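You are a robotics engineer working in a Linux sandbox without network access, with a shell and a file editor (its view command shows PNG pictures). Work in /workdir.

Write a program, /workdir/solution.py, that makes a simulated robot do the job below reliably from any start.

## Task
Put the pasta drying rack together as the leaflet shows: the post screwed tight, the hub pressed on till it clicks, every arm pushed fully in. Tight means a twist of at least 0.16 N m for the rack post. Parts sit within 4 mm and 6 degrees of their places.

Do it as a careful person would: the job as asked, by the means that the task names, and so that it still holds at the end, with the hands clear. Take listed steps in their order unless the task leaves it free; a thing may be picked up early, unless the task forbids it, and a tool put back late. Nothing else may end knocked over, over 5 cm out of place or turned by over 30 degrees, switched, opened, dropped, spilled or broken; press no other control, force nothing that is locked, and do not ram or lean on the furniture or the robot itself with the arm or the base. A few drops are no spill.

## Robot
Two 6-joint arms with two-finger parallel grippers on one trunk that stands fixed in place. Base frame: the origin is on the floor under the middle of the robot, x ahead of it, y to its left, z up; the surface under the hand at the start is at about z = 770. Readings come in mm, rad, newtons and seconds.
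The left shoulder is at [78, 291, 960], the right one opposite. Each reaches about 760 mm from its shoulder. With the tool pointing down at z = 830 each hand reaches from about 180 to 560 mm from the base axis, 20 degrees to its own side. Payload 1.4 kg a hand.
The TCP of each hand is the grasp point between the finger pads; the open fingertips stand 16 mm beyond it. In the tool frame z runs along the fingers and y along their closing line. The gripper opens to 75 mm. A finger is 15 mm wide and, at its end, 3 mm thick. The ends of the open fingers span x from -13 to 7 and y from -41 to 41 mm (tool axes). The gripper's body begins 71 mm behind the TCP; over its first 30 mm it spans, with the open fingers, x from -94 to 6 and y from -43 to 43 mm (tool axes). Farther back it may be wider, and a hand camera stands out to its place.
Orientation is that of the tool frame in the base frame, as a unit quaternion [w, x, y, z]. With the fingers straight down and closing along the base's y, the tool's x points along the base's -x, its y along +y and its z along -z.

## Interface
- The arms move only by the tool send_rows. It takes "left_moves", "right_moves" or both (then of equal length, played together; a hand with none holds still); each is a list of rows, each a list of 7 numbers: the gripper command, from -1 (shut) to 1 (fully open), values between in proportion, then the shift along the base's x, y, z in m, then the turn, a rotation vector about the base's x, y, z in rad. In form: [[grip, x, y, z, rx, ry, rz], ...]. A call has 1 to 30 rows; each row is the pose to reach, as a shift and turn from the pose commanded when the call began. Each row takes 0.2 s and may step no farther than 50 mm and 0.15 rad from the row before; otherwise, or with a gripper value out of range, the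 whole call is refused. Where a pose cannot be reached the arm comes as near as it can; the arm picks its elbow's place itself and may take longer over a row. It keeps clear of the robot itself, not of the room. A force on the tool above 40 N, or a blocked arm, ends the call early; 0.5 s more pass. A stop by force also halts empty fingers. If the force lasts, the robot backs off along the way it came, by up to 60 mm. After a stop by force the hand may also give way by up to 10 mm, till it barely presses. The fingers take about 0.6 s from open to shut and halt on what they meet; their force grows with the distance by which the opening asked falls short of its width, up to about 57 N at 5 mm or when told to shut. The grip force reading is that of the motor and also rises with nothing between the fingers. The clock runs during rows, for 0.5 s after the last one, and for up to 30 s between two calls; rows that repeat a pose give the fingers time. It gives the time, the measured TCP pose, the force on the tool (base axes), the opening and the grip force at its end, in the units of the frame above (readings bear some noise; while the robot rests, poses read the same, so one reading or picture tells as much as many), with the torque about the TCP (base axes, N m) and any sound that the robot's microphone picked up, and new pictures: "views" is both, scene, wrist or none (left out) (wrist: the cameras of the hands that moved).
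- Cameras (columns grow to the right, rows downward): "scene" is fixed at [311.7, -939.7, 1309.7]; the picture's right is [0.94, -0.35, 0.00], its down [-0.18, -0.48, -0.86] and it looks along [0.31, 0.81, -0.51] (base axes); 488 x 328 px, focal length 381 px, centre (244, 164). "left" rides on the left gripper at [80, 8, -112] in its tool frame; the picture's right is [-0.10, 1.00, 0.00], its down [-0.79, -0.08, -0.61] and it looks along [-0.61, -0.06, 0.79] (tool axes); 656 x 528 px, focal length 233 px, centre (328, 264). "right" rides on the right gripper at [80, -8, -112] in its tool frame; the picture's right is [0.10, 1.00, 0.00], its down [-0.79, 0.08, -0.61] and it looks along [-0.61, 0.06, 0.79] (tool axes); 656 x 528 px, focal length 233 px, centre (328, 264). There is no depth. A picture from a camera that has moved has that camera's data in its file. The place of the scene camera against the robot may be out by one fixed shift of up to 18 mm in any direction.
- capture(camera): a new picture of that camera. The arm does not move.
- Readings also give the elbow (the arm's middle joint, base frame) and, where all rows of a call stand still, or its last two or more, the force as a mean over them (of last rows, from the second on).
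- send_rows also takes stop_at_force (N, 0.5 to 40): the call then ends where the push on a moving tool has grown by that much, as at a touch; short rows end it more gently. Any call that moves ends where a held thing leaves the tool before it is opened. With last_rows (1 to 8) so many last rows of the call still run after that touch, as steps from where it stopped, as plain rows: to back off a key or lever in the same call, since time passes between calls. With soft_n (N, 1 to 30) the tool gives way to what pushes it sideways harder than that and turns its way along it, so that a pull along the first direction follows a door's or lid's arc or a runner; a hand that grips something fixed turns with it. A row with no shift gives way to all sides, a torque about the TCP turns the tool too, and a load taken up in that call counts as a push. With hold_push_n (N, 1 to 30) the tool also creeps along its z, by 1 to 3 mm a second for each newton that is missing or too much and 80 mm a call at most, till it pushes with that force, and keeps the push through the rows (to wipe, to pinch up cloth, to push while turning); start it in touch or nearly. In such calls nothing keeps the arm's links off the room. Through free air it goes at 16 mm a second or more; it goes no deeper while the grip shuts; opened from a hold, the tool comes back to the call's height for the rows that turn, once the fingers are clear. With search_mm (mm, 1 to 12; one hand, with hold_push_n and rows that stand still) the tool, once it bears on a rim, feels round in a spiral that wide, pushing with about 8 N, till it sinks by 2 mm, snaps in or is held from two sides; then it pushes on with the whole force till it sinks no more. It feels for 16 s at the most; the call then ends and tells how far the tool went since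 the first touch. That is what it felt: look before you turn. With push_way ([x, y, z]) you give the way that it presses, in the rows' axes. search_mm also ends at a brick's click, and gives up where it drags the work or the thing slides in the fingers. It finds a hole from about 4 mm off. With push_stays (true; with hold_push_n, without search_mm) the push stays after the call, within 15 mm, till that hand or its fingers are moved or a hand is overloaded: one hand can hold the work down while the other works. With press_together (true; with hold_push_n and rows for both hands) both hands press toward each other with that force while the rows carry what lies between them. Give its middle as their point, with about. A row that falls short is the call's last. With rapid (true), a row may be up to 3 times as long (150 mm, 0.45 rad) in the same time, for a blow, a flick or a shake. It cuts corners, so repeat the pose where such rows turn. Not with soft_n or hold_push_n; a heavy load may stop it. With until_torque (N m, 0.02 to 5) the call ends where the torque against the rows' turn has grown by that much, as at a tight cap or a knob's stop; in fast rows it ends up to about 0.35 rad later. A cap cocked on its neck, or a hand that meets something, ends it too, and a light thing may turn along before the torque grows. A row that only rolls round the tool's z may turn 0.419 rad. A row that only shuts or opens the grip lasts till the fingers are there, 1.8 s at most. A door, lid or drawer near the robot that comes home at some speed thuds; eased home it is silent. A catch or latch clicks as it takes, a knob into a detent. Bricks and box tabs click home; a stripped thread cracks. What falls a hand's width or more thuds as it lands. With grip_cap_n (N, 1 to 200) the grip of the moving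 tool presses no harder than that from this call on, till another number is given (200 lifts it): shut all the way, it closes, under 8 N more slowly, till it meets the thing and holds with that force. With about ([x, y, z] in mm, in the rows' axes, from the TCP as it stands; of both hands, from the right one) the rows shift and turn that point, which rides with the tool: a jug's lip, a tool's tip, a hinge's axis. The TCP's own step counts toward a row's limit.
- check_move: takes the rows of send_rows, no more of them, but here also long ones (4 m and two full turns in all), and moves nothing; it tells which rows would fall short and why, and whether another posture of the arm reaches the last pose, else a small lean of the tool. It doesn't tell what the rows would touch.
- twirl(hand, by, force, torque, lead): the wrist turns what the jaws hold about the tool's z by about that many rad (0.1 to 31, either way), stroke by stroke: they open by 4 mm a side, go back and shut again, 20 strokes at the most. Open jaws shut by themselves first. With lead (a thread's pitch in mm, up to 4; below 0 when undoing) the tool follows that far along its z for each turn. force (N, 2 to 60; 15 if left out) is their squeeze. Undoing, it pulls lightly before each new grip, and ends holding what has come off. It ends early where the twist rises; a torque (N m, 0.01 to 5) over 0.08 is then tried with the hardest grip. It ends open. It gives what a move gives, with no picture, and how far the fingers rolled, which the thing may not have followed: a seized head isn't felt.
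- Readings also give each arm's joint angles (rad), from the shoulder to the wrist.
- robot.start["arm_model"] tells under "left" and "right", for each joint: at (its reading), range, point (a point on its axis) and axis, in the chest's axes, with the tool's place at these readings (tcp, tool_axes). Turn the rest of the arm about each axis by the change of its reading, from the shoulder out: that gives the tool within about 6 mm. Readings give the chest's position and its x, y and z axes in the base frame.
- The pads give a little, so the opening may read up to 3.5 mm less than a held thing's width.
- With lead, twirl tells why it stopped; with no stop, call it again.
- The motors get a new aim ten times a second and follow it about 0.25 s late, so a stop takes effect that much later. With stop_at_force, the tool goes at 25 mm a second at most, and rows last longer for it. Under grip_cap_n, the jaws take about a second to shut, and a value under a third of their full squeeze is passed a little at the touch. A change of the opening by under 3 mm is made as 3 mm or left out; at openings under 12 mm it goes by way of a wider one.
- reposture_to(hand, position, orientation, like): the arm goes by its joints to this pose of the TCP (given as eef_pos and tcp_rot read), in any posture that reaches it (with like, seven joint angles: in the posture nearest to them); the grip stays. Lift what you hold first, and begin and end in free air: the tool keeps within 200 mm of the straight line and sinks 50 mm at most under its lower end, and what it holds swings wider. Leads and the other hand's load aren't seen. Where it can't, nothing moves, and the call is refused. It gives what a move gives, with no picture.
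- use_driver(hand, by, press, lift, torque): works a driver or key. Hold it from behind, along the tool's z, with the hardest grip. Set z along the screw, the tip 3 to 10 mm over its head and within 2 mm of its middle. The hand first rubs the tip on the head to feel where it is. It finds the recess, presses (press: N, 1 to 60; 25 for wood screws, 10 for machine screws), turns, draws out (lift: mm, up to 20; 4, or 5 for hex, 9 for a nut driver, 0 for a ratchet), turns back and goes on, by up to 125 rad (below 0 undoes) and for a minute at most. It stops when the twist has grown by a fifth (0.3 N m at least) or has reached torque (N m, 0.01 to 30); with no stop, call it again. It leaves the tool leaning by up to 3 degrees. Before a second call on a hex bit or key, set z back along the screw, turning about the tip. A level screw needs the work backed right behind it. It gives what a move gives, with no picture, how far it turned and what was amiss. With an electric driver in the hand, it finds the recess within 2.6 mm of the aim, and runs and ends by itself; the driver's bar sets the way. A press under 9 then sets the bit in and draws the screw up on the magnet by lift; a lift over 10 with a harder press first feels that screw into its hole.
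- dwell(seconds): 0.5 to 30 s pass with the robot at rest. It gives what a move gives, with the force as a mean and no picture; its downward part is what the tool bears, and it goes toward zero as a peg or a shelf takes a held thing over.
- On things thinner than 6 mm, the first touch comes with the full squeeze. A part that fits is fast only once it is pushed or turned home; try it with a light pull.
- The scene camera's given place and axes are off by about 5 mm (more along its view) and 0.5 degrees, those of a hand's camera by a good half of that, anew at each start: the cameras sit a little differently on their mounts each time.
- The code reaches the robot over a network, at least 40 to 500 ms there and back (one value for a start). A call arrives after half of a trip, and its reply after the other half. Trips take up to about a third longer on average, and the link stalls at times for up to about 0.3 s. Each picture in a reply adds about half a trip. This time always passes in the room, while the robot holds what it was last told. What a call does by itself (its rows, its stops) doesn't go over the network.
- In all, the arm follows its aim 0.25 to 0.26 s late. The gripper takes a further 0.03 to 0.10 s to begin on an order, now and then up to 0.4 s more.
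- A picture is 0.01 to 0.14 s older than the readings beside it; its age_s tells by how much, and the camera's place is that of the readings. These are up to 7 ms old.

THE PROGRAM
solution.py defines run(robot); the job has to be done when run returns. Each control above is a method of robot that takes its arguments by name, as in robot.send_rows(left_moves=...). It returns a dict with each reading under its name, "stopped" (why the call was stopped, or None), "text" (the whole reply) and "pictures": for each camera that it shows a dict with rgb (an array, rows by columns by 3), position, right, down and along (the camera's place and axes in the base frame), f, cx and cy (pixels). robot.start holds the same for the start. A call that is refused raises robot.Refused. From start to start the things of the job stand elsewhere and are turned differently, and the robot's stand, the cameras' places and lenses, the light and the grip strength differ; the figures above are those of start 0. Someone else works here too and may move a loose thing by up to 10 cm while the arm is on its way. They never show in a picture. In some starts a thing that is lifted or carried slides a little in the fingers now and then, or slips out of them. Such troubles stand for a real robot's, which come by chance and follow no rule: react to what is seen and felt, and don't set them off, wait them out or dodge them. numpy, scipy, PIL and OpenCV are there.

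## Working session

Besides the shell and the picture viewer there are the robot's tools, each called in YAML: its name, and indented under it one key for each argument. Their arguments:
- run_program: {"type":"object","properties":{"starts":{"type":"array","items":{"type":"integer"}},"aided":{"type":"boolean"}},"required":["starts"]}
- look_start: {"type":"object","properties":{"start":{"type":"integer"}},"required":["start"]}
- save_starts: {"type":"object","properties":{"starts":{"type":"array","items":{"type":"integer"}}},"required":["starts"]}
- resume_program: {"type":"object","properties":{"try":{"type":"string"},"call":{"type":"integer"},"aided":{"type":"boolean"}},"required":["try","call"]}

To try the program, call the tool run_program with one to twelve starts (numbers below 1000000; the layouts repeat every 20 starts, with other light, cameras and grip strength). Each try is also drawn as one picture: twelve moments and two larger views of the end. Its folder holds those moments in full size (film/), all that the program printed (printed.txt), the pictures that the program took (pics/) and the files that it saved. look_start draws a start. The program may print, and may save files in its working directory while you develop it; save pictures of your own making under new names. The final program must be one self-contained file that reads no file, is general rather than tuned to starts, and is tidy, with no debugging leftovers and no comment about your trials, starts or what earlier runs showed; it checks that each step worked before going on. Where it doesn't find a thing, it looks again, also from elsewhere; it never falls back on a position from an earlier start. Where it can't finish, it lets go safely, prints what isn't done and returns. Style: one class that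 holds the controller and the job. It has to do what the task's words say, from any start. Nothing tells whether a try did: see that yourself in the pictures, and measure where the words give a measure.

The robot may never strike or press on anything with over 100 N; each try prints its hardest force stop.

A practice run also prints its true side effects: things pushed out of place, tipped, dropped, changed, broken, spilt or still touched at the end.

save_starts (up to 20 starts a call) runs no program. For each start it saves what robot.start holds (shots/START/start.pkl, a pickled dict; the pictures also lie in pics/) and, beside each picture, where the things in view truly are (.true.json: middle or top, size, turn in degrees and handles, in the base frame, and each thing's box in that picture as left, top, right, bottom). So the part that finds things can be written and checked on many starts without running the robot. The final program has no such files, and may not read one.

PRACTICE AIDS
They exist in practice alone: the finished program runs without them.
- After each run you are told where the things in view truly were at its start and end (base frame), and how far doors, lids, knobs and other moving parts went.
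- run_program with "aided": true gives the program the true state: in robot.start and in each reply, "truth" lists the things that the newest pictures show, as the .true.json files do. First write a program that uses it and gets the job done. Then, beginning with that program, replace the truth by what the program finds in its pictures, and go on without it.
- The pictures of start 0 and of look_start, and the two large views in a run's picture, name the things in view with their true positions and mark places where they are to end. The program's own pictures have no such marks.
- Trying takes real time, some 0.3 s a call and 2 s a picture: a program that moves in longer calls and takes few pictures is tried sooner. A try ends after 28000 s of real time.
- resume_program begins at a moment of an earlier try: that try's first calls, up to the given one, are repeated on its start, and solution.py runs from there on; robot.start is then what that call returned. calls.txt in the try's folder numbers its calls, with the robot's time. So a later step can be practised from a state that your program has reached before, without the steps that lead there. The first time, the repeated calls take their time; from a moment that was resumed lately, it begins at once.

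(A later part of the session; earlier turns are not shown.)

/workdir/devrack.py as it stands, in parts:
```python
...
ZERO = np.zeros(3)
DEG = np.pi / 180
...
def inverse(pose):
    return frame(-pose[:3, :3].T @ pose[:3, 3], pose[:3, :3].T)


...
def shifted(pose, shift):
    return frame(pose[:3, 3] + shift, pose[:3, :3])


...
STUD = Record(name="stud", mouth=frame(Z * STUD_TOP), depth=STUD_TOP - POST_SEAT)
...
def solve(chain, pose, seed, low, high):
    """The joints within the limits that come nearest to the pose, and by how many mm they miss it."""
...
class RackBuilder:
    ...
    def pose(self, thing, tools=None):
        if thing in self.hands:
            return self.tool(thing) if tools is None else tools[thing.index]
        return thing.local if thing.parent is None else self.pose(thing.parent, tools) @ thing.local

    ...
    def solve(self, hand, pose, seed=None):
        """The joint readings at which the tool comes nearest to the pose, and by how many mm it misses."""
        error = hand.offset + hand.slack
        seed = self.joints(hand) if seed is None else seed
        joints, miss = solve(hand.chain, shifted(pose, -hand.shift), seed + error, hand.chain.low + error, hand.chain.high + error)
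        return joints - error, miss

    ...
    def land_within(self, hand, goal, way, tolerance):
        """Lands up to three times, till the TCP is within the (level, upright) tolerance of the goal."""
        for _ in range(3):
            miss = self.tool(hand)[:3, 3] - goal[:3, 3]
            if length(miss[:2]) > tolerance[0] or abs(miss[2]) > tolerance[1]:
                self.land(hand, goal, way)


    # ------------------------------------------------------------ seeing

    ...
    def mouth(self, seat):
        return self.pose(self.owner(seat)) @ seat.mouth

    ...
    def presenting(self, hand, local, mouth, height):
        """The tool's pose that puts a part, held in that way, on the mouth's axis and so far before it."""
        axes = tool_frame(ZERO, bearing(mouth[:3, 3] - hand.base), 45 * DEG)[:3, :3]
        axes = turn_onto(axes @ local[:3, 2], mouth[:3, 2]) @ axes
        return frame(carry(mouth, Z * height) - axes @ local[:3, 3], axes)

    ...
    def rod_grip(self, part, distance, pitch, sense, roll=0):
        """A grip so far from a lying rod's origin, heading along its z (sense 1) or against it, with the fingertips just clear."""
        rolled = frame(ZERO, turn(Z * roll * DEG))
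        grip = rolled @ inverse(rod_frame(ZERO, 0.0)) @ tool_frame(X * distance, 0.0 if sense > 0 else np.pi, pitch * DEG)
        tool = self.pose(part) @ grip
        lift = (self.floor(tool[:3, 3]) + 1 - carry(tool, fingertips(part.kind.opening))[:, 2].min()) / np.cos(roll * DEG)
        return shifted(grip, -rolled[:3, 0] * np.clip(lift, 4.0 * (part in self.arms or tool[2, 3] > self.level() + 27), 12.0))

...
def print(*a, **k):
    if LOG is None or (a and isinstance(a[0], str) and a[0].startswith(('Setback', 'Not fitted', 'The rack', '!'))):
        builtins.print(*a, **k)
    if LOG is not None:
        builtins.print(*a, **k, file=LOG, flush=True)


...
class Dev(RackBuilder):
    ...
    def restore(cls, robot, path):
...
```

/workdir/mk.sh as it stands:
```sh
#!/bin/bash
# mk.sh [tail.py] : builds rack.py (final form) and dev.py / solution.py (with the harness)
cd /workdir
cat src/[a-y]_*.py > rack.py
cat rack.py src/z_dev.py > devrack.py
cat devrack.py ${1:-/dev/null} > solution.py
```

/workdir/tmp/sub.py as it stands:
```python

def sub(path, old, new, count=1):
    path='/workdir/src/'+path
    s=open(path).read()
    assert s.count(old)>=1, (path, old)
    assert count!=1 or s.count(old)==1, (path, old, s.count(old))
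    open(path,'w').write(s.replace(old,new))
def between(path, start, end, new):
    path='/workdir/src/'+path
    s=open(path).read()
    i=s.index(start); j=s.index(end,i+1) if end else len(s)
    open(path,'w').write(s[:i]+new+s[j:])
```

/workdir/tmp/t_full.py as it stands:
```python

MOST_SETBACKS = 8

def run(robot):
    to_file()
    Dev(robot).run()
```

```bash
cd /workdir && sed -n 1,70p runs/036_start29/log.txt | cut -c1-260
```

```text
== survey call 0 t 0.0 rack None
  [18] stock f:638,-140,790 p:549,-326,801 h:511,33,800 a:521,155,794 a:521,200,794 a:521,110,794 a:521,244,794 a:519,-389,796 a:519,-433,797 a:522,-482,787 a:514,-389,807
level 780.2 offsets [array([-0.17, 0.05, -0.02, 3.94, -1.69, -1]), array([0, 0.06, 0.09, -5.56, 0.12, -1.21])]
f:638,-140,790 p:549,-326,801 h:511,33,800 a:521,155,794 a:521,200,794 a:521,110,794 a:521,244,794 a:519,-389,796 a:519,-433,797 a:522,-482,787 a:514,-389,807
== stand_post call 19 t 75.9 rack [638.17 -139.63 780.18]
! fetch right post at [549 -326 801] axis [1 -0.01 -0.01] tool z [0.24 0 -0.97] grip [0 0 115]
  [22] look r x1  post:0.81 e3/19 [-0.5 0.2 2.5 -0.5 0.1 0] slack [0.2] 
  [24] land r [1.1 0.8 0.2]
  [25] look r x1  post:0.30 e7/18 [0 0.1 0.6 0 0 0] slack [0.1] 
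  [26] land r [-1.3 -0.5 -0.9]
  [29] look r x1  post:0.92 e9/9 [1.6 1.3 0.7 -0.2 0.5 0] slack [0.0] 
  [32] look lr x1  post:0.65 e13/22 [-1.1 -0.2 1.5 -0.6 5.8 0] AT [-18.4 -5.5 23.2] tilt [6.8 2.5] foot:0.10 e8/131 [1.7 -0.4 0 0 0 0] slack [0.3, 0.2] 
  [33] land r [1.3 0.9 -14.2]
  [34] land r [4.2 -3 -6.7]
  [35] look lr x1  post:0.66 e13/20 [-0.2 0 0.1 0 0.2 0] AT [-1.2 -9.3 -0.9] tilt [3.3 1.6] foot:0.16 e8/119 [0 -0.2 0 0 0 0] slack [0.3, 0.5] 
  [36] land r [5.7 -5.4 0.9]
  [42] push 3:-0.9 5:-2.2 7:-3.3 9:-3.9 11:-3.9 13:-0.1
  [45] land r [5.4 -2.9 -6.2]
  [46] look lr x1  post:0.69 e13/22 [-0.1 0 0.1 0.1 0.1 0] AT [-2 -6.7 -1.2] tilt [3.4 1.3] foot:0.12 e9/119 [0.9 0 0 0 0 0] slack [0.3, 0.6] 
  [47] land r [4.7 -1.8 0.3]
!  [53] t=148.5 send_rows stopped in row 2 (right hand): the arm was blocked ['stopped in row 2 (right hand): the arm was blocked (hand on something outside); the comm
  [54] push 3:-0.2 5:-1.7 7:-2.8 9:-3.8 11:-0.6 13:1.4
  [57] land r [5 -1.7 -6.5]
  [58] look lr x1  post:0.72 e13/22 [0 0 -0.1 0.1 0 0] AT [-2.6 -4.9 -1.2] tilt [3.2 1.4] foot:0.12 e8/120 [1.5 0.2 0 0 0 0] slack [0.3, 0.6] 
  [59] land r [4.3 -1.7 0.3]
!  [65] t=168.5 send_rows stopped in row 2 (right hand): the force on the to ['stopped in row 2 (right hand): the force on the tool passed its limit at 40 N (the readi
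  [66] push 3:-0.2 5:-1.5 7:-2.8 9:-1.7 11:0.6 13:1.4
  [69] land r [3.6 -0.8 -6.8]
  [70] look lr x1  post:0.65 e13/22 [0 0 0 0.1 0.1 0] AT [-3 -4.6 -1.3] tilt [3.1 1.3] foot:0.12 e9/120 [1.8 0.7 0 0 0 0] slack [0.2, 0.7] 
  [71] land r [7.8 -1.1 2.3]
!  [77] t=188.6 send_rows stopped in row 2 (right hand): the arm was blocked ['stopped in row 2 (right hand): the arm was blocked (hand on something outside); the comm
  [78] push 3:-2.2 5:-3.4 7:-4.7 9:-5.7 11:-2.8 13:0.8
  [81] land r [8.5 0.1 -5.6]
  [82] look lr x1  post:0.67 e13/22 [-0.4 0 0.1 0.1 1.7 0] AT [-8.8 -3.4 -1.5] tilt [4.6 0.1] foot:0.04 e5/120 [6.5 1.4 0 0 0 0] slack [0.3, 0.8] 
  [83] land r [1.1 0.3 -8.2]
  [84] look lr x1  post:0.62 e13/23 [0 0 0.1 0 0 0] AT [-8.3 -2.1 -1.1] tilt [3.8 1.7] foot:0.11 e8/120 [3 0.9 0 0 0 0] slack [0.2, 0.7] 
!  [85] t=204.5 send_rows stopped in row 7 (right hand): the force on the to ['stopped in row 7 (right hand): the force on the tool passed its limit at 40 N (the readi
    ['stand_post:1448', 'enter:1855', 'enter:1323', 'land:1822', 'land:862', 'play:761'] call 86
Setback: stopped in row 7 (right hand): the force on the tool passed its limit at 40 N (the readings are from after the stop); the commanded pose is now the measured one.
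== stand_post call 88 t 217.2 rack [653.61 -137 780.18]
  [91] look lr x1  post:0.80 e13/21 [-0.3 0.1 -1.3 0.1 -0.1 0] AT [-3.2 2.3 23.7] tilt [1.3 0.1] foot:0.11 e7/120 [1 1.5 0 0 0 0] slack [0.2, 0.4] 
  [92] land r [1.5 -0.2 -9.3]
  [93] land r [2.1 1.1 0.8]
  [94] look lr x1  post:0.61 e13/22 [0 0 -0.1 0 0.1 0] AT [-3.5 -2.8 6.6] tilt [2.5 1] foot:0.12 e8/113 [1.1 0.4 0 0 0 0] slack [0.3, 0.5] 
  [95] land r [9.4 0.4 11.3]
!  [101] t=248.4 send_rows stopped in row 2 (right hand): the arm was blocked ['stopped in row 2 (right hand): the arm was blocked (hand on something outside); the comm
  [102] push 3:-11.2 5:-12.4 7:-13.4 9:-14.3 11:-14.9 13:-9.2
  [105] land r [6.6 0.3 -5.7]
  [106] look lr x1  post:0.55 e13/20 [-0.1 0 0.7 0 0.1 0] AT [-3.3 -8.9 -3.1] tilt [3 1.1] foot:0.05 e7/109 [4.2 1.7 0 0 0 0] slack [0.3, 0.9] 
  [107] land r [3 -6.6 -8.9]
  [108] look lr x1  post:0.46 e13/21 [0.1 0 0.2 0 0 0] AT [-6.7 -7.8 -2.1] tilt [2.8 0.9] foot:0.07 e9/109 [4.7 0.1 0 0 0 0] slack [0.4, 0.9] 
  [109] land r [5 0.3 -4.4]
  [110] look lr x1  post:0.47 e13/22 [0.2 0 -0.3 0 -0.1 0] AT [2.2 2.6 0.2] tilt [1.2 0.2] foot:0.06 e6/108 [1.2 1 0 0 0 0] slack [0.2, 0.6] 
  [111] land r [2.7 3.9 -0.1]
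  [117] push 3:0.5 5:-0.7 7:-1.9 9:-2.7 11:-3.6 13:-1.0
  [120] land r [1.9 1.4 -16.7]
  [121] look lr x1  post:0.82 e22/22 [-0.1 0 -0.1 0 -0.1 0] AT [-6.2 -0.1 -12.9] tilt [2.8 0.3] foot:0.28 e35/107 [1.2 0.9 0 0 0 0] slack [0.2, 0.6] LOST
    ['stand_post:1448', 'enter:1855', 'enter:1320', 'confirm:989'] call 121
Setback: the foot is not seen where it should be.
  [125] stock f:680,-129,790 p:319,-380,1012 h:511,33,800 a:521,155,794 a:521,200,794 a:521,110,794 a:521,244,794 a:519,-389,796 a:519,-433,797 a:522,-482,787 a:514,-389,807
== stand_post call 126 t 309.0 rack [680.28 -129.32 780.18]
  [129] look lr x1  post:0.56 e13/22 [1.4 0 -3.2 0.2 -0.7 0] AT [2.9 2.6 28.3] tilt [-0.4 -0.5] foot:0.12 e6/121 [-0.8 0.7 0 0 0 0] slack [0.2, 0.4] 
  [130] land r [0.2 0.3 0]
  [131] land r [-0.2 -1.5 2.2]
  [132] look lr x1  post:0.46 e13/21 [0 0 -0.2 0 -0.1 0] AT [0.4 -4.3 7.9] tilt [-0.3 0.2] foot:0.11 e7/113 [0.6 0.5 0 0 0 0] slack [0.2, 0.5] 
  [133] land r [0.4 -1.7 13.2]
!  [135] t=335.4 send_rows stopped in row 2 (right hand): the arm was blocked ['stopped in row 2 (right hand): the arm was blocked (hand on something outside); the comm
  [136] push 3:-12.6 5:-11.4
  [139] land r [0.5 -1.3 5.1]
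  [140] look lr x1  post:0.45 e13/21 [-0.1 0 -0.1 -0.1 0 0] AT [2.1 0.1 9.7] tilt [-1 -0.4] foot:0.12 e7/114 [0.1 0.3 0 0 0 0] slack [0.2, 0.4] 
```

```bash
cd /workdir && cut -c1-240 runs/036_start25/log.txt | grep -v " land \| stroke " | sed -n 1,90p
```

```text
== survey call 0 t 0.0 rack None
level 780.7 offsets [array([-0.12, 0, -0.03, 0.49, 0.23, -1.04]), array([0.01, -0.02, 0.1, -4.28, 0.29, 1.31])]
f:639,-139,791 p:550,-326,802 h:512,33,800 a:521,200,795 a:521,155,795 a:521,245,794 a:521,110,794 a:520,-389,797 a:519,-432,798 a:522,-482,788 a:521,-525,791
== stand_post call 16 t 32.9 rack [638.96 -139.13 780.73]
! fetch right post at [550 -326 802] axis [1 0 0] tool z [0.24 0 -0.97] grip [0 0 115]
  [19] look r x1  post:0.54 e6/19 [-0.4 -1.4 0.4 -0.3 0 0] slack [0.1] 
  [22] look r x1  post:0.86 e18/18 [0 0.1 0.3 -0.1 0 0] slack [0.0] 
  [26] look r x1  post:0.91 e7/7 [1 0.3 0.7 0.1 0 0] slack [0.0] 
  [29] look lr x1  post:0.53 e7/15 [-0.3 -0.2 -0.2 0 -0.2 0] AT [-2.2 0.1 26.8] tilt [0.4 -0.1] foot:0.04 e6/118 [-0.7 -0.7 0 0 0 0] slack [0.2, 0.1] 
  [32] look lr x1  post:0.54 e5/14 [-0.1 0 -0.1 0.1 -0.2 0] AT [0.2 -0.1 5] tilt [-0.1 -0.2] foot:0.07 e5/108 [0.3 0 0 0 0 0] slack [0.2, 0.1] 
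!  [36] t=106.0 send_rows stopped in row 2 (right hand): the arm was blocked ['stopped in row 2 (right hand): the arm was blocked; the commanded pose is now the measur
  [37] push 3:1.2 5:0.7 7:9.9
  [39] look lr x1  post:0.43 e3/12 [-0.1 0 -0.5 0.1 -1.8 0] AT [2 -2.1 -10.3] tilt [-1.1 0] foot:0.04 e5/108 [0 0.1 0 0 0 0] slack [0.2, 0.1] 
== screw_post call 40 t 109.9 rack [638.48 -139.75 780.73]
  [44] look r x1  foot:0.04 e8/106 [1 -0.1 0 0 0 0] slack [0.2] 
  [50] look r x1  foot:0.07 e12/106 [-4.2 -2.4 0 0 0 0] slack [0.3] 
  [57] look r x1  foot:0.06 e14/108 [-4.3 -2.9 0 0 0 0] slack [0.3] 
  [63] look r x1  foot:0.08 e11/106 [-1.2 -1 0 0 0 0] slack [0.2] 
  [69] look r x1  foot:0.18 e9/105 [-0.6 -0.5 0 0 0 0] slack [0.3] 
  [75] look r x1  foot:0.16 e8/108 [0.5 0.3 0 0 0 0] slack [0.3] 
  [81] look r x1  foot:0.15 e12/106 [-0.2 -0.4 0 0 0 0] slack [0.3] 
  [87] look r x1  foot:0.17 e8/105 [0.1 -0.1 0 0 0 0] slack [0.3] 
  [93] look r x1  foot:0.17 e10/108 [0.3 -0.1 0 0 0 0] slack [0.3] 
  [99] look r x1  foot:0.05 e9/108 [0.8 -0.2 0 0 0 0] slack [0.3] 
  [105] look r x1  foot:0.19 e10/108 [0.1 -0.5 0 0 0 0] slack [0.3] 
  [111] look r x1  foot:0.20 e9/106 [0.2 0.1 0 0 0 0] slack [0.3] 
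  [117] look r x1  foot:0.22 e9/106 [-0.3 -0.1 0 0 0 0] slack [0.4] 
  [124] look l x33  foot:0.05 e9/119 [-1 1.1 0 0 0 0] post:0.02 e1/2 [0 0 0.1 0 0 0] AT [0 0 -14.4] tilt [0 0] slack [0.2] 
== seat_hub call 124 t 311.9 rack [640.18 -139.89 780.73]
  [127] look r x1  foot:0.20 e8/106 [-0.3 0 0 0 0 0] slack [0.3] 
  [133] look r x1  foot:0.29 e8/108 [0.3 0.7 0 0 0 0] slack [0.7] 
  [139] look r x1  foot:0.04 e6/106 [2.4 -1.2 0 0 0 0] slack [0.6] 
! fetch right hub at [512 33 800] axis [0 0 1] tool z [0.45 0.33 -0.83] grip [0 0 47]
  [147] look r x1  hub:0.16 e14/140 [-0.7 0.5 0 0 0 0.3] slack [0.2] 
  [149] look r x1  hub:0.08 e11/135 [-0.5 0 0 0 0 0.1] slack [0.4] 
  [154] look r x1  hub:0.81 e111/126 [-0.2 0.3 -0.1 0.1 0 -0.2] slack [0.0] 
!  [155] t=389.5 send_rows None ['heard: thud']
! let go of hub at row 12 share 0.81 tool [499 -151 1101] gap 0.0
    ['seat_hub:1487', 'enter:1855', 'enter:1309', 'travel:839', 'follow:795', 'play:754', 'call:1871'] call 156
Setback: let go on purpose.
  [161] look r x1  foot:0.10 e16/79 [-2.4 -2.7 0 0 0 0] slack [0.3] 
  [162] look r x29  hub:0.38 e40/93 [0 0 0 0 0 0] AT [0 0 -9.9] tilt [0 0] slack [0.3] LOST
  [165] stock f:497,-148,791 p:497,-148,904 h:479,-91,819 a:521,200,795 a:521,155,795 a:521,245,794 a:521,110,794 a:520,-389,797 a:519,-432,798 a:522,-482,788 a:521,-525,791
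== seat_hub call 166 t 417.6 rack [496.6 -147.87 780.73]
  [169] look r x1  foot:0.41 e7/94 [1.3 -1.2 0 0 0 0] slack [0.5] 
  [172] look r x1  foot:0.16 e10/93 [0.1 -0.4 0 0 0 0] slack [0.6] 
  [178] look r x10  foot:0.13 e18/103 [-1.5 -0.1 0 0 0 0] slack [0.4] 
  [184] look r x10  foot:0.16 e23/111 [-4.6 9.8 0 0 0 0] slack [0.2] 
  [191] look r x10  foot:0.26 e9/108 [-3.4 -0.3 0 0 0 0] slack [0.1] 
  [198] look r x10  foot:0.29 e5/110 [4.4 -3 0 0 0 0] slack [0.4] 
  [205] look r x10  foot:0.08 e0/99 [12.3 3 0 0 0 0] slack [0.3] 
  [212] look r x10  foot:0.06 e1/108 [-2.7 0.4 0 0 0 0] slack [0.4] 
! fetch right hub at [479 -91 819] axis [0.01 -0.02 1] tool z [0.6 0.3 -0.74] grip [0 0 47]
  [221] look r x14  hub:0.05 e4/137 [0 0 0 0 0 0] slack [0.4] LOST
    ['seat_hub:1486', 'carrier:1442', 'fetch:1894', 'fetch:1137', 'grasp:1126', 'confirm:989'] call 221
Setback: the hub is not seen where it should be.
  [224] stock f:525,-241,791 p:525,-241,904 h:480,-215,818 a:521,200,795 a:521,155,795 a:521,245,794 a:521,110,794 a:520,-389,797 a:519,-432,798 a:522,-482,788 a:521,-525,791
== seat_hub call 225 t 578.2 rack [525.23 -240.96 780.73]
  [228] look r x1  foot:0.29 e2/70 [1.4 -3.1 0 0 0 0] slack [0.4] 
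  [231] look r x1  foot:0.05 e1/72 [-0.4 -0.1 0 0 0 0] slack [0.4] 
  [237] look r x1  foot:0.26 e2/55 [-4.3 -1.2 0 0 0 0] slack [0.5] 
  [244] look r x10  foot:0.38 e0/40 [0.6 -3.3 0 0 0 0] slack [0.3] 
  [250] look r x10  foot:0.18 e5/109 [1.4 -4.9 0 0 0 0] slack [0.7] 
  [256] look r x1  foot:0.20 e4/107 [-4.1 -4.5 0 0 0 0] slack [0.6] 
  [263] look r x7  foot:0.23 e5/104 [25.7 11 0 0 0 0] slack [0.7] 
  [270] look r x10  foot:0.25 e8/93 [0 0 0 0 0 0] slack [0.7] LOST
    ['seat_hub:1485', 'walk:1427', 'take_hold:1381', 'see_rack:1368', 'confirm:989'] call 270
Setback: the foot is not seen where it should be.
Not fitted: hub, arm 1, arm 2, arm 3, arm 4, arm 5, arm 6, arm 7, arm 8.
```

```bash
cd /workdir && cut -c1-220 runs/034_start29/log.txt 2>/dev/null | sed -n 1,30p; ls runs | tail -45 | tr '\n' ' '; cat tmp/pg.py
```

```text
== survey call 0 t 0.0 rack None
level 779.5 offsets [array([0.03, 0.05, 0.05, 3.89, -1.45, -0.82]), array([-0.07, 0.21, 0.13, -5.61, -0.08, -1.2])]
f:lost p:547,-325,801 h:510,32,799 a:520,199,794 a:520,154,794 a:520,243,793 a:520,109,793 a:517,-388,795 a:518,-432,795 a:519,-524,789 a:517,-475,796
== stand_post call 16 t 37.6 rack None
    ['stand_post:1303', 'need:1289'] call 16
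Setback: the foot has not been found.
Setback: 1.0053333333333332 is not a number from -1 to 1.
Setback: 1.0053333333333332 is not a number from -1 to 1.
Setback: 1.0053333333333332 is not a number from -1 to 1.
Setback: 1.0053333333333332 is not a number from -1 to 1.
Setback: 1.0053333333333332 is not a number from -1 to 1.
Setback: 1.0053333333333332 is not a number from -1 to 1.
Setback: 1.0053333333333332 is not a number from -1 to 1.
Not fitted: post, hub, arm 1, arm 2, arm 3, arm 4, arm 5, arm 6, arm 7, arm 8.
030_start2 030_start20 030_start21 030_start8 031_start1 031_start17 031_start3 032_start1 032_start17 032_start22 032_start3 033_start1 033_start17 033_start22 033_start24 033_start25 033_start26 033_start27 033_start28 034_start29 034_start30 034_start31 034_start32 034_start33 034_start34 034_start35 034_start36 034_start37 034_start38 034_start39 034_start40 035_start0 035_start1 035_start2 035_start3 035_start4 035_start5 035_start6 035_start7 036_start17 036_start25 036_start29 036_start31 036_start35 036_start9 import sys,glob
sys.path.insert(0,'/workdir')
from devrack import *
class Dropper(Dev): pass
for f in sorted(glob.glob('runs/03[345]_*/c0016_stand_post.snap')):
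    s=Dev.restore(None,f); h=s.hands[1]
    print(f[5:16],[int(s.can_take(h,s.post,g))+2*int(s.can_bring(h,s.post,g)) for g in s.working_grips(h,s.post)],[round(float(s.solve(h,shifted(s.pose(s.post)@g,Z*40))[0][2]),2) for g in s.working_grips(h,s.post)],[round(float(s.solve(h,s.presenting(h,inverse(g),s.mouth(STUD),30))[0][2]),2) for g in s.working_grips(h,s.post)])
```

```bash
cd /workdir && cat src/c_vis.py | sed -n 1,217p
```

```text
# ---------------------------------------------------------------- pictures

def make_view(picture):
    rgb = picture["rgb"].astype(np.float32)
    return Record(tones=cv2.GaussianBlur(rgb, (0, 0), 0.6) / 128, size=np.array(rgb.shape[1::-1]), f=picture["f"],
                  centre=np.array([picture["cx"], picture["cy"]]) - 0.5,
                  pose=frame(picture["position"], axes_from(picture["right"], picture["down"], picture["along"])))


def project(points, f, centre):
    """Pixels of points given in a camera's frame."""
    return centre + f * points[..., :2] / np.maximum(points[..., 2:], 1.0)


def in_picture(view, points):
    pixels = project(points, view.f, view.centre)
    return (points[..., 2] > 15) & np.all((pixels > 3) & (pixels < view.size - 4), axis=-1)


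def sample(image, pixels):
    return cv2.remap(image, pixels.astype(np.float32), None, cv2.INTER_CUBIC, borderMode=cv2.BORDER_REPLICATE)


def hidden(points, shape, pose, grown):
    """Which points the shape hides, all in the camera's frame; it is grown by so many mm for each point."""
    back = inverse(pose)
    eye, rays = back[:3, 3], points @ back[:3, :3].T
    found = np.zeros(len(points), bool)
    for piece in shape.solids:
        share = np.clip(rays @ (piece.middle - eye) / np.sum(rays ** 2, axis=1), 0, 1)
        near = np.flatnonzero(np.linalg.norm(eye + share[:, None] * rays - piece.middle, axis=1) < piece.radius)
        rate = rays[near] @ piece.faces[:, :3].T
        cut = (grown[near, None] - piece.faces[:, :3] @ eye - piece.faces[:, 3]) / np.where(np.abs(rate) < 1e-9, 1e-9, rate)
        found[near] |= np.where(rate < 0, cut, 0).max(axis=1, initial=0) < np.where(rate >= 0, cut, 1).min(axis=1, initial=1)
    return found


def find_edges(view, pixels, normals, width):
    """The offset along each normal to the clearest edge nearby, and how strong that edge is."""
    offsets = np.arange(-width - 1.5, width + 1.6, 0.5)
    along = normals[:, ::-1] * [1, -1]
    spots = pixels[:, None] + offsets[:, None] * normals[:, None]
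    profile = sum(sample(view.tones, spots + k * along[:, None]) for k in (-1.2, 0, 1.2)) / 3
    slope = profile[:, 2:] - profile[:, :-2]
    grey = slope.mean(axis=2)
    strength = np.sqrt(grey ** 2 + 9 * np.sum((slope - grey[..., None]) ** 2, axis=2))
    before, middle, after = strength[:, :-2], strength[:, 1:-1], strength[:, 2:]
    offsets = offsets[2:-2]
    score = np.where((middle >= before) & (middle > after), middle * np.exp(-(offsets / width) ** 2), 0.0)
    best, rows = score.argmax(axis=1), np.arange(len(pixels))
    before, middle, after = before[rows, best], middle[rows, best], after[rows, best]
    fine = 0.25 * (after - before) / np.maximum(2 * middle - before - after, 1e-6)
    return offsets[best] + np.clip(fine, -0.5, 0.5), np.where(score[rows, best] > 0, middle, 0.0)


def mark_edges(view, shapes, poses, count, width):
    """Pairs the visible edge points of the first count shapes with the nearest edges in the picture."""
    edges = [edges_seen_from(shape, inverse(pose)[:3, 3]) for shape, pose in zip(shapes[:count], poses)]
    body = np.repeat(np.arange(count), [len(part) for part in edges])
    edges = np.vstack(edges)
    points, steps = np.einsum("nij,nkj->kni", poses[body, :3, :3], edges.reshape(-1, 2, 3))
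    points = points + poses[body, :3, 3]
    pixels = project(points, view.f, view.centre)
    along = project(points + steps, view.f, view.centre) - pixels
    spacing = np.linalg.norm(along, axis=1)
    keep = np.flatnonzero(in_picture(view, points) & (spacing > 0.3))
    for index, (shape, pose) in enumerate(zip(shapes, poses)):
        keep = keep[~hidden(points[keep], shape, pose, np.where(body[keep] == index, -0.25, 1.0))]
    normals = along[keep, ::-1] * [-1, 1] / spacing[keep, None]
    offset, strength = find_edges(view, pixels[keep], normals, width) if len(keep) else (np.zeros(0), np.zeros(0))
    return (body[keep], edges[keep], pixels[keep] + offset[:, None] * normals, normals,
            np.clip((strength - 0.02) / 0.08, 0, 1), np.minimum(spacing[keep] / 3, 1))


def settle(misses, x, spread, worth, scales, tolerance):
    """One robust least-squares step: an x that makes the misses small and is itself small beside its spread.

    Misses that are large beside the scales, which are taken in turn, count for little. Returns x and what is still missed.
    """
    miss = misses(x)
    slopes = np.column_stack([(misses(x + 1e-3 * step) - miss) / 1e-3 for step in np.diag(spread)])
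    move = np.zeros(len(x))
    for scale in scales:
        weight = worth / (1 + ((miss + slopes @ move) / scale) ** 2) ** 2 / (tolerance + 0.75 * scale) ** 2
        move = -np.linalg.solve(slopes.T @ (slopes * weight[:, None]) + np.eye(len(x)), slopes.T @ (weight * miss) + x / spread)
    return x + move * spread, miss + slopes @ move


def fit(views, shapes, count, place, spread, widths, start=None):
    """Fits a scene to the edges in its pictures, searching ever narrower bands of the given widths in pixels.

    place(x) gives the poses of all shapes in each camera's frame, and x is expected to be zero within the spread.
    The first count shapes are measured; the others only hide them. For each measured shape the result tells how
    many of its edge points were in view (shown) and how many of them lie on an edge of the picture (matched), and
    the same for its ends: the edges that run across its axis.
    """
    x = np.zeros(len(spread)) if start is None else start
    for width in widths:
        marks = [mark_edges(view, own, poses, count, width) for view, own, poses in zip(views, shapes, place(x))]
        shot = np.repeat(np.arange(len(views)), [len(mark[0]) for mark in marks])
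        body, edges, found, normals, clear, worth = (np.concatenate(column) for column in zip(*marks))
        f, centre = np.array([[view.f] for view in views])[shot], np.array([view.centre for view in views])[shot]

        def misses(guess):
            poses = place(guess)[shot, body]
            seen = np.einsum("nij,nj->ni", poses[:, :3, :3], edges[:, :3]) + poses[:, :3, 3]
            return np.sum((project(seen, f, centre) - found) * normals, axis=1)

        x, miss = settle(misses, x, spread, worth * clear, np.geomspace(width, max(0.4, width / 5), 6), 0.7)
    agree, across = (np.abs(miss) < 1.0) & (clear > 0.3), np.abs(edges[:, 5]) < 0.5 * np.linalg.norm(edges[:, 3:], axis=1)
    shown, matched, ends_shown, ends_matched = (np.bincount(body, worth * among, count) for among in (1, agree, across, across & agree))
    return Record(x=x, shown=shown, matched=matched, ends_shown=ends_shown, ends_matched=ends_matched)


def share_found(result, members):
    """How much of the outline of each group of shapes a fit has found; a short outline counts for less."""
    return members @ result.matched / (members @ result.shown + 8)


def has_ends(result, k):
    return result.ends_matched[k] >= 0.6 * result.ends_shown[k] + 2


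def likeness(result, k):
    """The share of a shape's outline that a fit has found, with its ends counted thrice: any two lines may pass for a rod's sides."""
    return (result.matched[k] + 2 * result.ends_matched[k]) / (result.shown[k] + 2 * result.ends_shown[k] + 8)


def find_landmarks(view, gripper, tool):
    """Rays to the distinct spots of the picture that are not on the gripper, and a description of each."""
    grey = cv2.createCLAHE(3.0, (6, 6)).apply(np.clip(view.tones.mean(axis=2) * 128, 0, 255).astype(np.uint8))
    spots, descriptions = cv2.SIFT_create(2500, contrastThreshold=0.02).detectAndCompute(grey, None)
    rays = unit(np.column_stack([(cv2.KeyPoint_convert(spots) - view.centre) / view.f, np.ones(len(spots))]))
    free = ~hidden(400 * rays, gripper, tool, np.full(len(rays), 4.0))
    return Record(rays=rays[free], descriptions=descriptions[free])


def shared_rays(first, second):
    """The rays to the landmarks that two pictures have in common."""
    pairs = cv2.BFMatcher().knnMatch(first.descriptions, second.descriptions, k=2)
    clear = [best for best, runner_up in pairs if best.distance < 0.8 * runner_up.distance]
    return first.rays[[match.queryIdx for match in clear]], second.rays[[match.trainIdx for match in clear]]


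def ray_misses(first, second, rays):
    """By how many degrees each pair of rays from two cameras fails to meet."""
    line, a, b = unit(second[:3, 3] - first[:3, 3]), rays[0] @ first[:3, :3].T, rays[1] @ second[:3, :3].T
    return np.cross(a, b) @ line / np.sqrt(2.001 - (a @ line) ** 2 - (b @ line) ** 2) / DEG


# The work area seen from above, as a grid of cells.
CELL = 3.0
PLAN = np.stack(np.meshgrid(np.arange(240, 820, CELL), np.arange(-700, 700, CELL), [0.0], indexing="ij"), axis=-1)[:, :, 0]


def plan_of(view, camera, tool, gripper, height, slant):
    """Which cells the picture shows within the slant, their colour, and how far each looks like board, wood and marble."""
    back = inverse(camera)
    points = carry(back, PLAN + Z * height)
    known = in_picture(view, points) & (np.linalg.norm(points, axis=2) < slant * (camera[2, 3] - height))
    known[known] = ~hidden(points[known], gripper, back @ tool, np.full(known.sum(), 2.0))
    r, g, b = cv2.split(np.log(np.maximum(sample(view.tones, project(points, view.f, view.centre)), 0) + 0.1))
    red, yellow = r - g, r - b
    not_blue = known & (yellow > -0.2)
    if not_blue.sum() < 500:
        return None
    board = not_blue & (red < np.percentile(red[not_blue], 8) + 0.06)
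    red, yellow, blue, bright = (layer - np.median(layer[board]) for layer in (red, yellow, b, r))
    glare = np.clip((r - 0.66) / 0.05, 0, 1)
    wood = np.clip(np.maximum(yellow / 0.12 - 0.5, bright / 0.15 - 1.7), glare, 1)
    marble = np.clip(red / 0.04 - 0.6, glare, 1) * np.clip((0.17 - yellow) / 0.06, 0, 1) * np.clip(blue / 0.1, 0, 1)
    return {"known": known, "board": board, "wood": wood, "marble": marble, "colour": np.dstack([yellow / 0.2, bright / 0.4])}


def board_area(plans):
    """The cells within the outline of the largest stretch of board."""
    votes = sum(plan["board"] - 0.3 * plan["known"] for plan in plans if plan)
    cells = cv2.morphologyEx((votes > 0).astype(np.uint8), cv2.MORPH_OPEN, np.ones((5, 5), np.uint8))
    outline = max(cv2.findContours(cells, cv2.RETR_EXTERNAL, cv2.CHAIN_APPROX_SIMPLE)[0], key=cv2.contourArea)
    return cv2.fillConvexPoly(np.zeros_like(cells), cv2.convexHull(outline), 1)


def cells_of(points):
    """The column and the row of the plan under each point."""
    return (points[..., 1::-1] - PLAN[0, 0, 1::-1]) / CELL


def find_patches(plan, kind):
    """Places and yaws at which a patch of the kind's stuff and size stands out from its surroundings, the clearest first."""
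    known = plan["known"]
    rows, columns = np.nonzero(known)
    layers = np.dstack([plan[kind.stuff] * known, known, plan["colour"]]).astype(np.float32)
    middle = np.array([columns.max() + columns.min(), rows.max() + rows.min()]) / 2
    size = int(np.hypot(np.ptp(rows), np.ptp(columns))) + 1
    (long, wide), (end, side) = (np.round(np.array(sizes) / CELL).astype(int) for sizes in (kind.inner, kind.outer))
    best, yaws = np.zeros(known.shape, np.float32), np.zeros(known.shape)
    for yaw in np.arange(0, 180, 3) * DEG if long > wide else np.arange(0, 90, 30) * DEG:
        axes = np.array([[np.cos(yaw), -np.sin(yaw)], [np.sin(yaw), np.cos(yaw)]])
        warp = np.column_stack([axes, size / 2 - axes @ middle])
        turned = cv2.warpAffine(layers, warp, (size, size))
        core, rim = cv2.blur(turned, (2 * wide + 1, 3)), cv2.blur(turned, (3, 3))

        def alike(inside, outside):
            contrast = np.minimum(np.hypot(*cv2.split(inside[..., 2:] - outside[..., 2:])), 1)
            return outside[..., 0] * (1 - contrast) + 0.5 * (1 - outside[..., 1])

        sides = np.maximum(*[cv2.blur(alike(core, np.roll(rim, way * side, 1)), (1, 2 * long + 1)) for way in (1, -1)])
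        ends = sum(alike(np.roll(core, way * long, 0), np.roll(core, way * end, 0)) for way in (1, -1)) / 2
        score = cv2.blur(core[..., 0] + 0.3 * (1 - core[..., 1]), (1, 2 * long + 1)) - 0.6 * (sides + ends)
        score = cv2.GaussianBlur(score, (0, 0), 0.2 * (side - wide), sigmaY=0.3 * (end - long))
        score = cv2.warpAffine(score, warp, known.shape[::-1], flags=cv2.INTER_LINEAR | cv2.WARP_INVERSE_MAP)
        yaws[score > best] = yaw
        best = np.maximum(best, score)
    peaks = (best > 0.4) & (best == cv2.dilate(best, np.ones((4 * wide + 11,) * 2, np.uint8)))
    return sorted(zip(best[peaks], PLAN[peaks], yaws[peaks]), key=lambda peak: -peak[0])
```

```bash
cd /workdir && ./mk.sh tmp/t_full.py && sed -i 's/03\[345\]_\*\/c0016_stand_post/03[3456]_*\/c001[69]_stand_post/' tmp/pg.py && python3 tmp/pg.py; cat src/d_arm.py; grep -n "POST_GRIP\|80, 86\|pitch in (90" tmp/src_034/*.py
```

```text
033_start1/ [2, 3, 3, 2, 3] [0.44, 0.55, 0.71, 0.48, 0.91] [1.92, 1.93, 1.94, 1.92, 1.93]
033_start17 [2, 2, 3, 2, 3] [0.44, 0.44, 0.54, 0.44, 0.8] [1.87, 1.89, 1.89, 1.87, 1.89]
033_start22 [3, 3, 3, 3, 1] [0.6, 0.75, 0.86, 0.71, 1.02] [1.96, 1.98, 1.98, 1.96, 1.98]
033_start24 [2, 3, 3, 2, 3] [0.44, 0.55, 0.72, 0.49, 0.91] [1.92, 1.93, 1.94, 1.92, 1.94]
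033_start25 [2, 2, 2, 2, 3] [0.44, 0.44, 0.44, 0.44, 0.75] [1.85, 1.86, 1.87, 1.85, 1.87]
033_start26 [3, 3, 3, 3, 1] [0.59, 0.74, 0.85, 0.7, 1.01] [1.97, 1.99, 1.99, 1.97, 1.99]
033_start27 [3, 3, 1, 3, 1] [0.86, 0.95, 1.04, 0.93, 1.17] [2.05, 2.07, 2.08, 2.06, 2.07]
033_start28 [3, 3, 3, 3, 1] [0.65, 0.78, 0.89, 0.75, 1.05] [1.97, 1.98, 1.99, 1.97, 1.99]
# ---------------------------------------------------------------- the arms' joints

JOINTS = [0, 1, 3, 4, 5, 6]
STIFFNESS = np.array([80.0, 80.0, 80.0, 11.0, 11.0, 11.0])        # N m per rad
DEAD_BAND = np.array([0.45, 1.4, 0.9, 1.0, 0.85, 0.75]) * DEG     # how far a sliding joint trails its aim
STRAIGHTEST = 0.44                                                # the elbow's limit, short of the stretched arm


def make_chain(model, chest):
    chain = Record(at=np.array(model["at"])[JOINTS], points=carry(chest, model["point"])[JOINTS],
                   axes=unit(np.array(model["axis"])[JOINTS]) @ chest[:3, :3].T,
                   tool=chest @ frame(model["tcp"], axes_from(*model["tool_axes"])))
    chain.low, chain.high = (np.array(model["range"])[JOINTS] + [0.03, -0.03]).T
    chain.low[2] = STRAIGHTEST
    return chain


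def links(chain, joints):
    """The tool's pose, and a point and the axis of each joint."""
    moved, points, axes = np.eye(4), [], []
    for point, axis, angle in zip(chain.points, chain.axes, joints - chain.at):
        points.append(moved[:3, :3] @ point + moved[:3, 3])
        axes.append(moved[:3, :3] @ axis)
        swing = turn(axis * angle)
        moved = moved @ frame(point - swing @ point, swing)
    return moved @ chain.tool, np.array(points), np.array(axes)


def forward(chain, joints):
    return links(chain, joints)[0]


def jacobian(chain, joints, point=ZERO):
    """How a point of the tool shifts and the tool turns with each joint."""
    tool, points, axes = links(chain, joints)
    return np.vstack([np.cross(axes, carry(tool, point) - points).T, axes.T])


def solve(chain, pose, seed, low, high):
    """The joints within the limits that come nearest to the pose, and by how many mm they miss it."""
    joints, weight = np.clip(seed, low, high), np.array([1, 1, 1, 200, 200, 200.0])
    for _ in range(40):
        miss = step_between(forward(chain, joints), pose) * weight
        slopes = jacobian(chain, joints) * weight[:, None]
        pull = slopes.T @ miss
        slopes[:, ((joints <= low) & (pull < 0)) | ((joints >= high) & (pull > 0))] = 0
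        step = np.linalg.solve(slopes.T @ slopes + 50 * np.eye(6), slopes.T @ miss)
        joints = np.clip(joints + step * min(1.0, 0.3 / max(np.abs(step).max(), 1e-9)), low, high)
        if np.abs(step).max() < 3e-4:
            break
    return joints, length(miss)


def poses_between(start, end, pace):
    step = step_between(start, end)
    count = int(max(length(step[:3]), 270 * length(step[3:])) / pace) + 1
    return [nudged(start, step * share) for share in np.arange(1, count + 1) / count]


tmp/src_034/g_job.py:252:                                                           for pitch in (90, 86, 82) for distance in (88, 80, 96)])Traceback (most recent call last):
  File "/workdir/tmp/pg.py", line 7, in <module>
    print(f[5:16],[int(s.can_take(h,s.post,g))+2*int(s.can_bring(h,s.post,g)) for g in s.working_grips(h,s.post)],[round(float(s.solve(h,shifted(s.pose(s.post)@g,Z*40))[0][2]),2) for g in s.working_grips(h,s.post)],[round(float(s.solve(h,s.presenting(h,inverse(g),s.mouth(STUD),30))[0][2]),2) for g in s.working_grips(h,s.post)])
                                                     ~~~~~~~~~~~^^^^^^^^^^^^
  File "/workdir/devrack.py", line 1200, in can_bring
    mouth = self.mouth(STUD if part is self.post else TENON)
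  File "/workdir/devrack.py", line 1176, in mouth
    return self.pose(self.owner(seat)) @ seat.mouth
           ~~~~~~~~~^^^^^^^^^^^^^^^^^^
  File "/workdir/devrack.py", line 648, in pose
    return thing.local if thing.parent is None else self.pose(thing.parent, tools) @ thing.local
                                                    ~~~~~~~~~~~~~~~~~~~~~~~~~~~~~~~^~~~~~~~~~~~~
ValueError: matmul: Input operand 1 does not have enough dimensions (has 0, gufunc core with signature (n?,k),(k,m?)->(n?,m?) requires 1)
```

```bash
cd /workdir && cat > tmp/pg.py <<'E'
import sys,glob
sys.path.insert(0,'/workdir')
from devrack import *
class Dropper(Dev): pass
G=[(88,90),(82,90),(88,88),(92,86),(96,86),(100,84),(104,82),(110,80)]
print(G)
for f in sorted(glob.glob('runs/03[3456]_*/c001[69]_stand_post.snap')):
    s=Dev.restore(None,f); h=s.hands[1]
    if s.post.lost: continue
    out=[]
    for d,p in G:
        g=s.rod_grip(s.post,d,p,1)
        t=s.pose(s.post)@g
        r=[s.solve(h,shifted(t,Z*k)) for k in (0,40)]
        out.append(' '.join(f'{j[2]:.2f}' if m<1 else f'm{m:.1f}' for j,m in r))
    print(f[5:16],h.base.round(),'|'.join(out))
E
python3 tmp/pg.py
```

```text
[(88, 90), (82, 90), (88, 88), (92, 86), (96, 86), (100, 84), (104, 82), (110, 80)]
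033_start1/ [60 -300 919] 0.54 m3.1|0.67 0.48|0.71 0.54|0.77 0.63|0.71 0.55|0.78 0.64|0.84 0.71|0.87 0.75
033_start17 [60 -300 919] m54.6 m8.7|0.46 m4.8|0.53 m3.4|0.63 0.44|0.54 m49.2|0.63 0.44|0.71 0.54|0.75 0.60
033_start22 [60 -300 919] 0.75 0.60|0.83 0.71|0.86 0.74|0.91 0.80|0.87 0.75|0.92 0.81|0.97 0.86|0.99 0.89
033_start24 [60 -300 919] 0.55 m2.9|0.67 0.49|0.71 0.55|0.77 0.64|0.71 0.55|0.78 0.64|0.84 0.72|0.87 0.75
033_start25 [60 -300 919] m5.9 m11.0|m33.9 m7.3|0.44 m5.8|0.54 m43.8|0.44 m5.6|0.55 m48.2|0.65 0.44|0.69 0.51
033_start26 [60 -300 919] 0.74 0.59|0.83 0.70|0.85 0.73|0.90 0.79|0.86 0.74|0.91 0.80|0.96 0.85|0.98 0.88
033_start27 [60 -300 919] 0.96 0.86|1.03 0.93|1.05 0.95|1.09 1.00|1.05 0.95|1.09 1.00|1.13 1.04|1.15 1.06
033_start28 [60 -300 919] 0.79 0.65|0.87 0.75|0.89 0.78|0.94 0.84|0.89 0.78|0.94 0.84|0.99 0.89|1.02 0.92
034_start29 [60 -300 919] m9.4 m14.7|m5.6 m11.4|m60.8 m9.2|m1.4 m6.5|m65.9 m9.1|m1.2 m6.3|0.52 m57.7|0.58 m34.3
034_start30 [60 -300 919] 0.77 0.63|0.85 0.73|0.88 0.76|0.93 0.82|0.88 0.76|0.93 0.82|0.98 0.88|1.00 0.91
034_start31 [60 -300 919] 0.89 0.77|0.95 0.85|0.98 0.88|1.02 0.92|0.98 0.88|1.02 0.93|1.07 0.97|1.09 1.00
034_start32 [60 -300 919] 0.75 0.61|0.83 0.71|0.86 0.75|0.91 0.81|0.86 0.75|0.91 0.81|0.96 0.86|0.99 0.89
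034_start33 [60 -300 919] 0.72 0.56|0.81 0.68|0.83 0.71|0.89 0.77|0.84 0.71|0.89 0.78|0.94 0.84|0.97 0.87
034_start34 [60 -300 919] 0.76 0.62|0.85 0.73|0.87 0.76|0.92 0.81|0.88 0.76|0.93 0.82|0.97 0.87|1.00 0.90
034_start35 [60 -300 919] 0.91 0.80|0.98 0.88|1.00 0.90|1.04 0.95|1.00 0.90|1.04 0.95|1.09 0.99|1.11 1.02
034_start36 [60 -300 919] 0.58 m30.2|0.70 0.53|0.73 0.58|0.79 0.66|0.74 0.58|0.80 0.67|0.86 0.74|0.89 0.77
034_start37 [60 -300 919] m46.2 m7.9|0.50 m4.0|0.56 m2.7|0.65 0.44|0.56 m41.3|0.65 0.45|0.73 0.57|0.77 0.63
034_start38 [60 -300 919] 0.61 m1.2|0.72 0.56|0.75 0.61|0.81 0.68|0.76 0.61|0.82 0.69|0.87 0.76|0.90 0.79
034_start39 [60 -300 919] m6.1 m11.3|m36.0 m7.7|0.44 m6.0|0.53 m3.3|0.44 m5.9|0.54 m50.7|0.64 0.44|0.68 0.50
034_start40 [60 -300 919] 0.59 m25.6|0.70 0.54|0.74 0.59|0.80 0.67|0.74 0.59|0.80 0.67|0.86 0.74|0.89 0.78
035_start0/ [60 -300 919] 0.53 m3.4|0.66 0.47|0.70 0.53|0.77 0.62|0.70 0.53|0.77 0.63|0.83 0.70|0.86 0.74
035_start1/ [60 -300 919] 0.55 m2.7|0.68 0.50|0.71 0.55|0.78 0.64|0.72 0.56|0.78 0.65|0.84 0.72|0.87 0.76
035_start2/ [60 -300 919] 0.75 0.61|0.84 0.71|0.86 0.75|0.91 0.81|0.87 0.75|0.92 0.81|0.97 0.86|0.99 0.89
035_start3/ [60 -300 919] 0.65 0.45|0.75 0.60|0.78 0.65|0.84 0.72|0.79 0.65|0.84 0.72|0.90 0.79|0.93 0.82
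035_start4/ [60 -300 919] 0.57 m2.3|0.69 0.52|0.72 0.57|0.79 0.65|0.73 0.57|0.79 0.66|0.85 0.73|0.88 0.77
035_start5/ [60 -300 919] m78.1 m10.7|m1.7 m6.9|0.44 m5.4|0.55 m39.9|0.44 m5.3|0.56 m42.6|0.66 0.46|0.70 0.53
035_start6/ [60 -300 919] 0.74 0.59|0.82 0.70|0.85 0.73|0.90 0.79|0.85 0.73|0.91 0.80|0.96 0.85|0.98 0.88
035_start7/ [60 -300 919] 0.96 0.85|1.02 0.92|1.04 0.95|1.08 0.99|1.04 0.95|1.09 0.99|1.13 1.04|1.15 1.06
036_start17 [60 -300 919] m50.7 m8.3|0.48 m4.4|0.54 m3.0|0.64 0.44|0.55 m45.1|0.64 0.44|0.72 0.56|0.76 0.61
036_start25 [60 -300 919] m6.2 m11.3|m37.2 m7.6|0.44 m6.0|0.53 m46.9|0.44 m5.9|0.54 m51.6|0.64 0.44|0.68 0.50
036_start29 [60 -300 919] m9.7 m14.7|m5.8 m11.3|m4.4 m9.5|m28.7 m6.8|m4.2 m9.3|m25.0 m6.5|0.51 m5.3|0.57 m38.4
036_start31 [60 -300 919] 0.89 0.77|0.95 0.85|0.98 0.88|1.02 0.93|0.98 0.88|1.02 0.93|1.07 0.98|1.09 1.00
036_start35 [60 -300 919] 0.90 0.79|0.97 0.87|0.99 0.89|1.04 0.94|1.00 0.90|1.04 0.94|1.08 0.99|1.10 1.01
036_start9/ [60 -300 919] m9.7 m14.8|m5.8 m11.3|m65.6 m9.5|m28.6 m6.8|m70.6 m9.3|m1.4 m6.5|0.51 m62.6|0.57 m38.6
```

```bash
cd /workdir && python3 - <<'E'
import sys; sys.path.insert(0,'/workdir/tmp')
from sub import *
sub('d_arm.py','''        pull = slopes.T @ miss
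        slopes[:, ((joints <= low) & (pull < 0)) | ((joints >= high) & (pull > 0))] = 0
        step = np.linalg.solve(slopes.T @ slopes + 50 * np.eye(6), slopes.T @ miss)
''','''        for _ in range(3):
            step = np.linalg.solve(slopes.T @ slopes + 50 * np.eye(6), slopes.T @ miss)
            at_limit = ((joints <= low) & (step < 0)) | ((joints >= high) & (step > 0))
            slopes[:, at_limit] = 0
            if not at_limit.any():
                break
''')
E
./mk.sh tmp/t_full.py; cat > tmp/pg2.py <<'E'
import sys,glob
sys.path.insert(0,'/workdir')
from devrack import *
class Dropper(Dev): pass
G=[(88,90),(96,86),(104,82),(110,80),(115,76)]
print(G)
for f in sorted(glob.glob('runs/03[46]_*/c001[69]_stand_post.snap')):
    s=Dev.restore(None,f); h=s.hands[1]
    if s.post.lost or s.foot.lost: continue
    out=[];o2=[]
    for d,p in G:
        g=s.rod_grip(s.post,d,p,1)
        t=s.pose(s.post)@g
        r=[s.solve(h,shifted(t,k)) for k in (ZERO,Z*40,Z*40-X*20)]
        out.append(' '.join(f'{j[2]:.2f}' if m<1 else f'm{m:.1f}' for j,m in r))
        j,m=s.solve(h,s.presenting(h,inverse(g),s.mouth(STUD),5))
        mg=np.minimum(j-h.chain.low,h.chain.high-j)/DEG
        o2.append(f'J{mg.argmin()}:{mg.min():.1f}')
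    print(f[5:16],round(h.offset[3]/DEG,1),'|'.join(out),' '.join(o2))
print(h.chain.low/DEG,h.chain.high/DEG,j/DEG)
E
python3 tmp/pg2.py
```

```text
[(88, 90), (96, 86), (104, 82), (110, 80), (115, 76)]
034_start30 1.8 0.77 0.63 0.91|0.88 0.76 1.00|0.98 0.88 1.08|1.00 0.91 1.11|1.12 1.03 1.21 J3:18.2 J3:12.4 J3:6.7 J3:4.2 J3:0.0
034_start31 3.9 0.89 0.77 1.01|0.98 0.88 1.08|1.07 0.97 1.16|1.09 1.00 1.18|1.20 1.11 1.28 J3:15.2 J3:9.2 J3:3.5 J3:1.1 J3:0.0
034_start33 0.8 0.72 0.56 0.88|0.84 0.71 0.97|0.94 0.84 1.05|0.97 0.87 1.08|1.09 1.00 1.18 J3:19.4 J3:13.6 J3:7.9 J3:5.5 J3:0.0
034_start34 1.8 0.76 0.62 0.91|0.88 0.76 1.00|0.97 0.87 1.08|1.00 0.90 1.10|1.12 1.03 1.21 J3:18.1 J3:12.2 J3:6.5 J3:4.1 J3:0.0
034_start35 4.6 0.91 0.80 1.03|1.00 0.90 1.10|1.09 0.99 1.18|1.11 1.02 1.20|1.21 1.13 1.29 J3:14.3 J3:8.4 J3:2.6 J3:0.2 J3:0.0
034_start36 -0.3 0.58 m12.3 0.78|0.74 0.58 0.89|0.86 0.74 0.98|0.89 0.77 1.01|1.02 0.93 1.12 J3:21.4 J3:15.5 J3:9.9 J3:7.5 J3:1.8
034_start37 -3.0 m2.7 m9.3 0.64|0.56 m2.5 0.77|0.73 0.57 0.88|0.77 0.63 0.91|0.92 0.82 1.04 J3:25.6 J3:19.8 J3:14.2 J3:11.8 J3:6.1
034_start38 -0.6 0.61 m1.2 0.80|0.76 0.61 0.90|0.87 0.76 1.00|0.90 0.79 1.02|1.03 0.94 1.13 J3:21.9 J3:16.0 J3:10.4 J3:8.0 J3:2.2
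034_start39 -4.4 m20.1 m11.4 0.52|0.44 m5.9 0.69|0.64 0.44 0.82|0.68 0.50 0.85|0.86 0.74 0.99 J3:27.5 J3:21.7 J3:16.2 J3:13.8 J3:8.1
034_start40 -0.8 0.59 m8.6 0.79|0.74 0.59 0.89|0.86 0.74 0.99|0.89 0.78 1.01|1.02 0.93 1.12 J3:22.2 J3:16.4 J3:10.7 J3:8.3 J3:2.6
036_start17 -3.1 m3.1 m9.5 0.63|0.55 m18.4 0.76|0.72 0.56 0.88|0.76 0.61 0.91|0.92 0.81 1.03 J3:25.8 J3:20.0 J3:14.4 J3:12.0 J3:6.3
036_start25 -4.3 m21.0 m11.5 0.52|0.44 m5.9 0.69|0.64 0.44 0.82|0.68 0.50 0.85|0.86 0.74 0.99 J3:27.6 J3:21.8 J3:16.3 J3:13.9 J3:8.2
036_start29 -5.6 m9.7 m14.7 m3.7|m4.2 m15.9 0.59|0.51 m3.7 0.74|0.57 m2.2 0.78|0.79 0.65 0.93 J3:29.4 J3:23.6 J3:18.1 J3:15.7 J3:10.0
036_start31 3.9 0.89 0.77 1.01|0.98 0.88 1.09|1.07 0.98 1.16|1.09 1.00 1.18|1.20 1.11 1.28 J3:15.0 J3:9.1 J3:3.4 J3:0.9 J3:0.0
036_start35 4.6 0.90 0.79 1.02|1.00 0.90 1.10|1.08 0.99 1.17|1.10 1.01 1.19|1.21 1.13 1.29 J3:14.2 J3:8.3 J3:2.6 J3:0.1 J3:0.0
036_start9/ -5.6 m19.7 m14.8 m3.7|m4.2 m9.3 0.59|0.51 m26.7 0.74|0.57 m2.2 0.78|0.79 0.65 0.93 J3:29.7 J3:23.9 J3:18.4 J3:16.0 J3:10.4
[-146.28 -86.28 25.21 -86.28 3.72 -116.28] [171.28 116.28 173.28 86.28 176.28 116.28] [14.46 52.75 104.62 -75.93 88.96 1.35]
```

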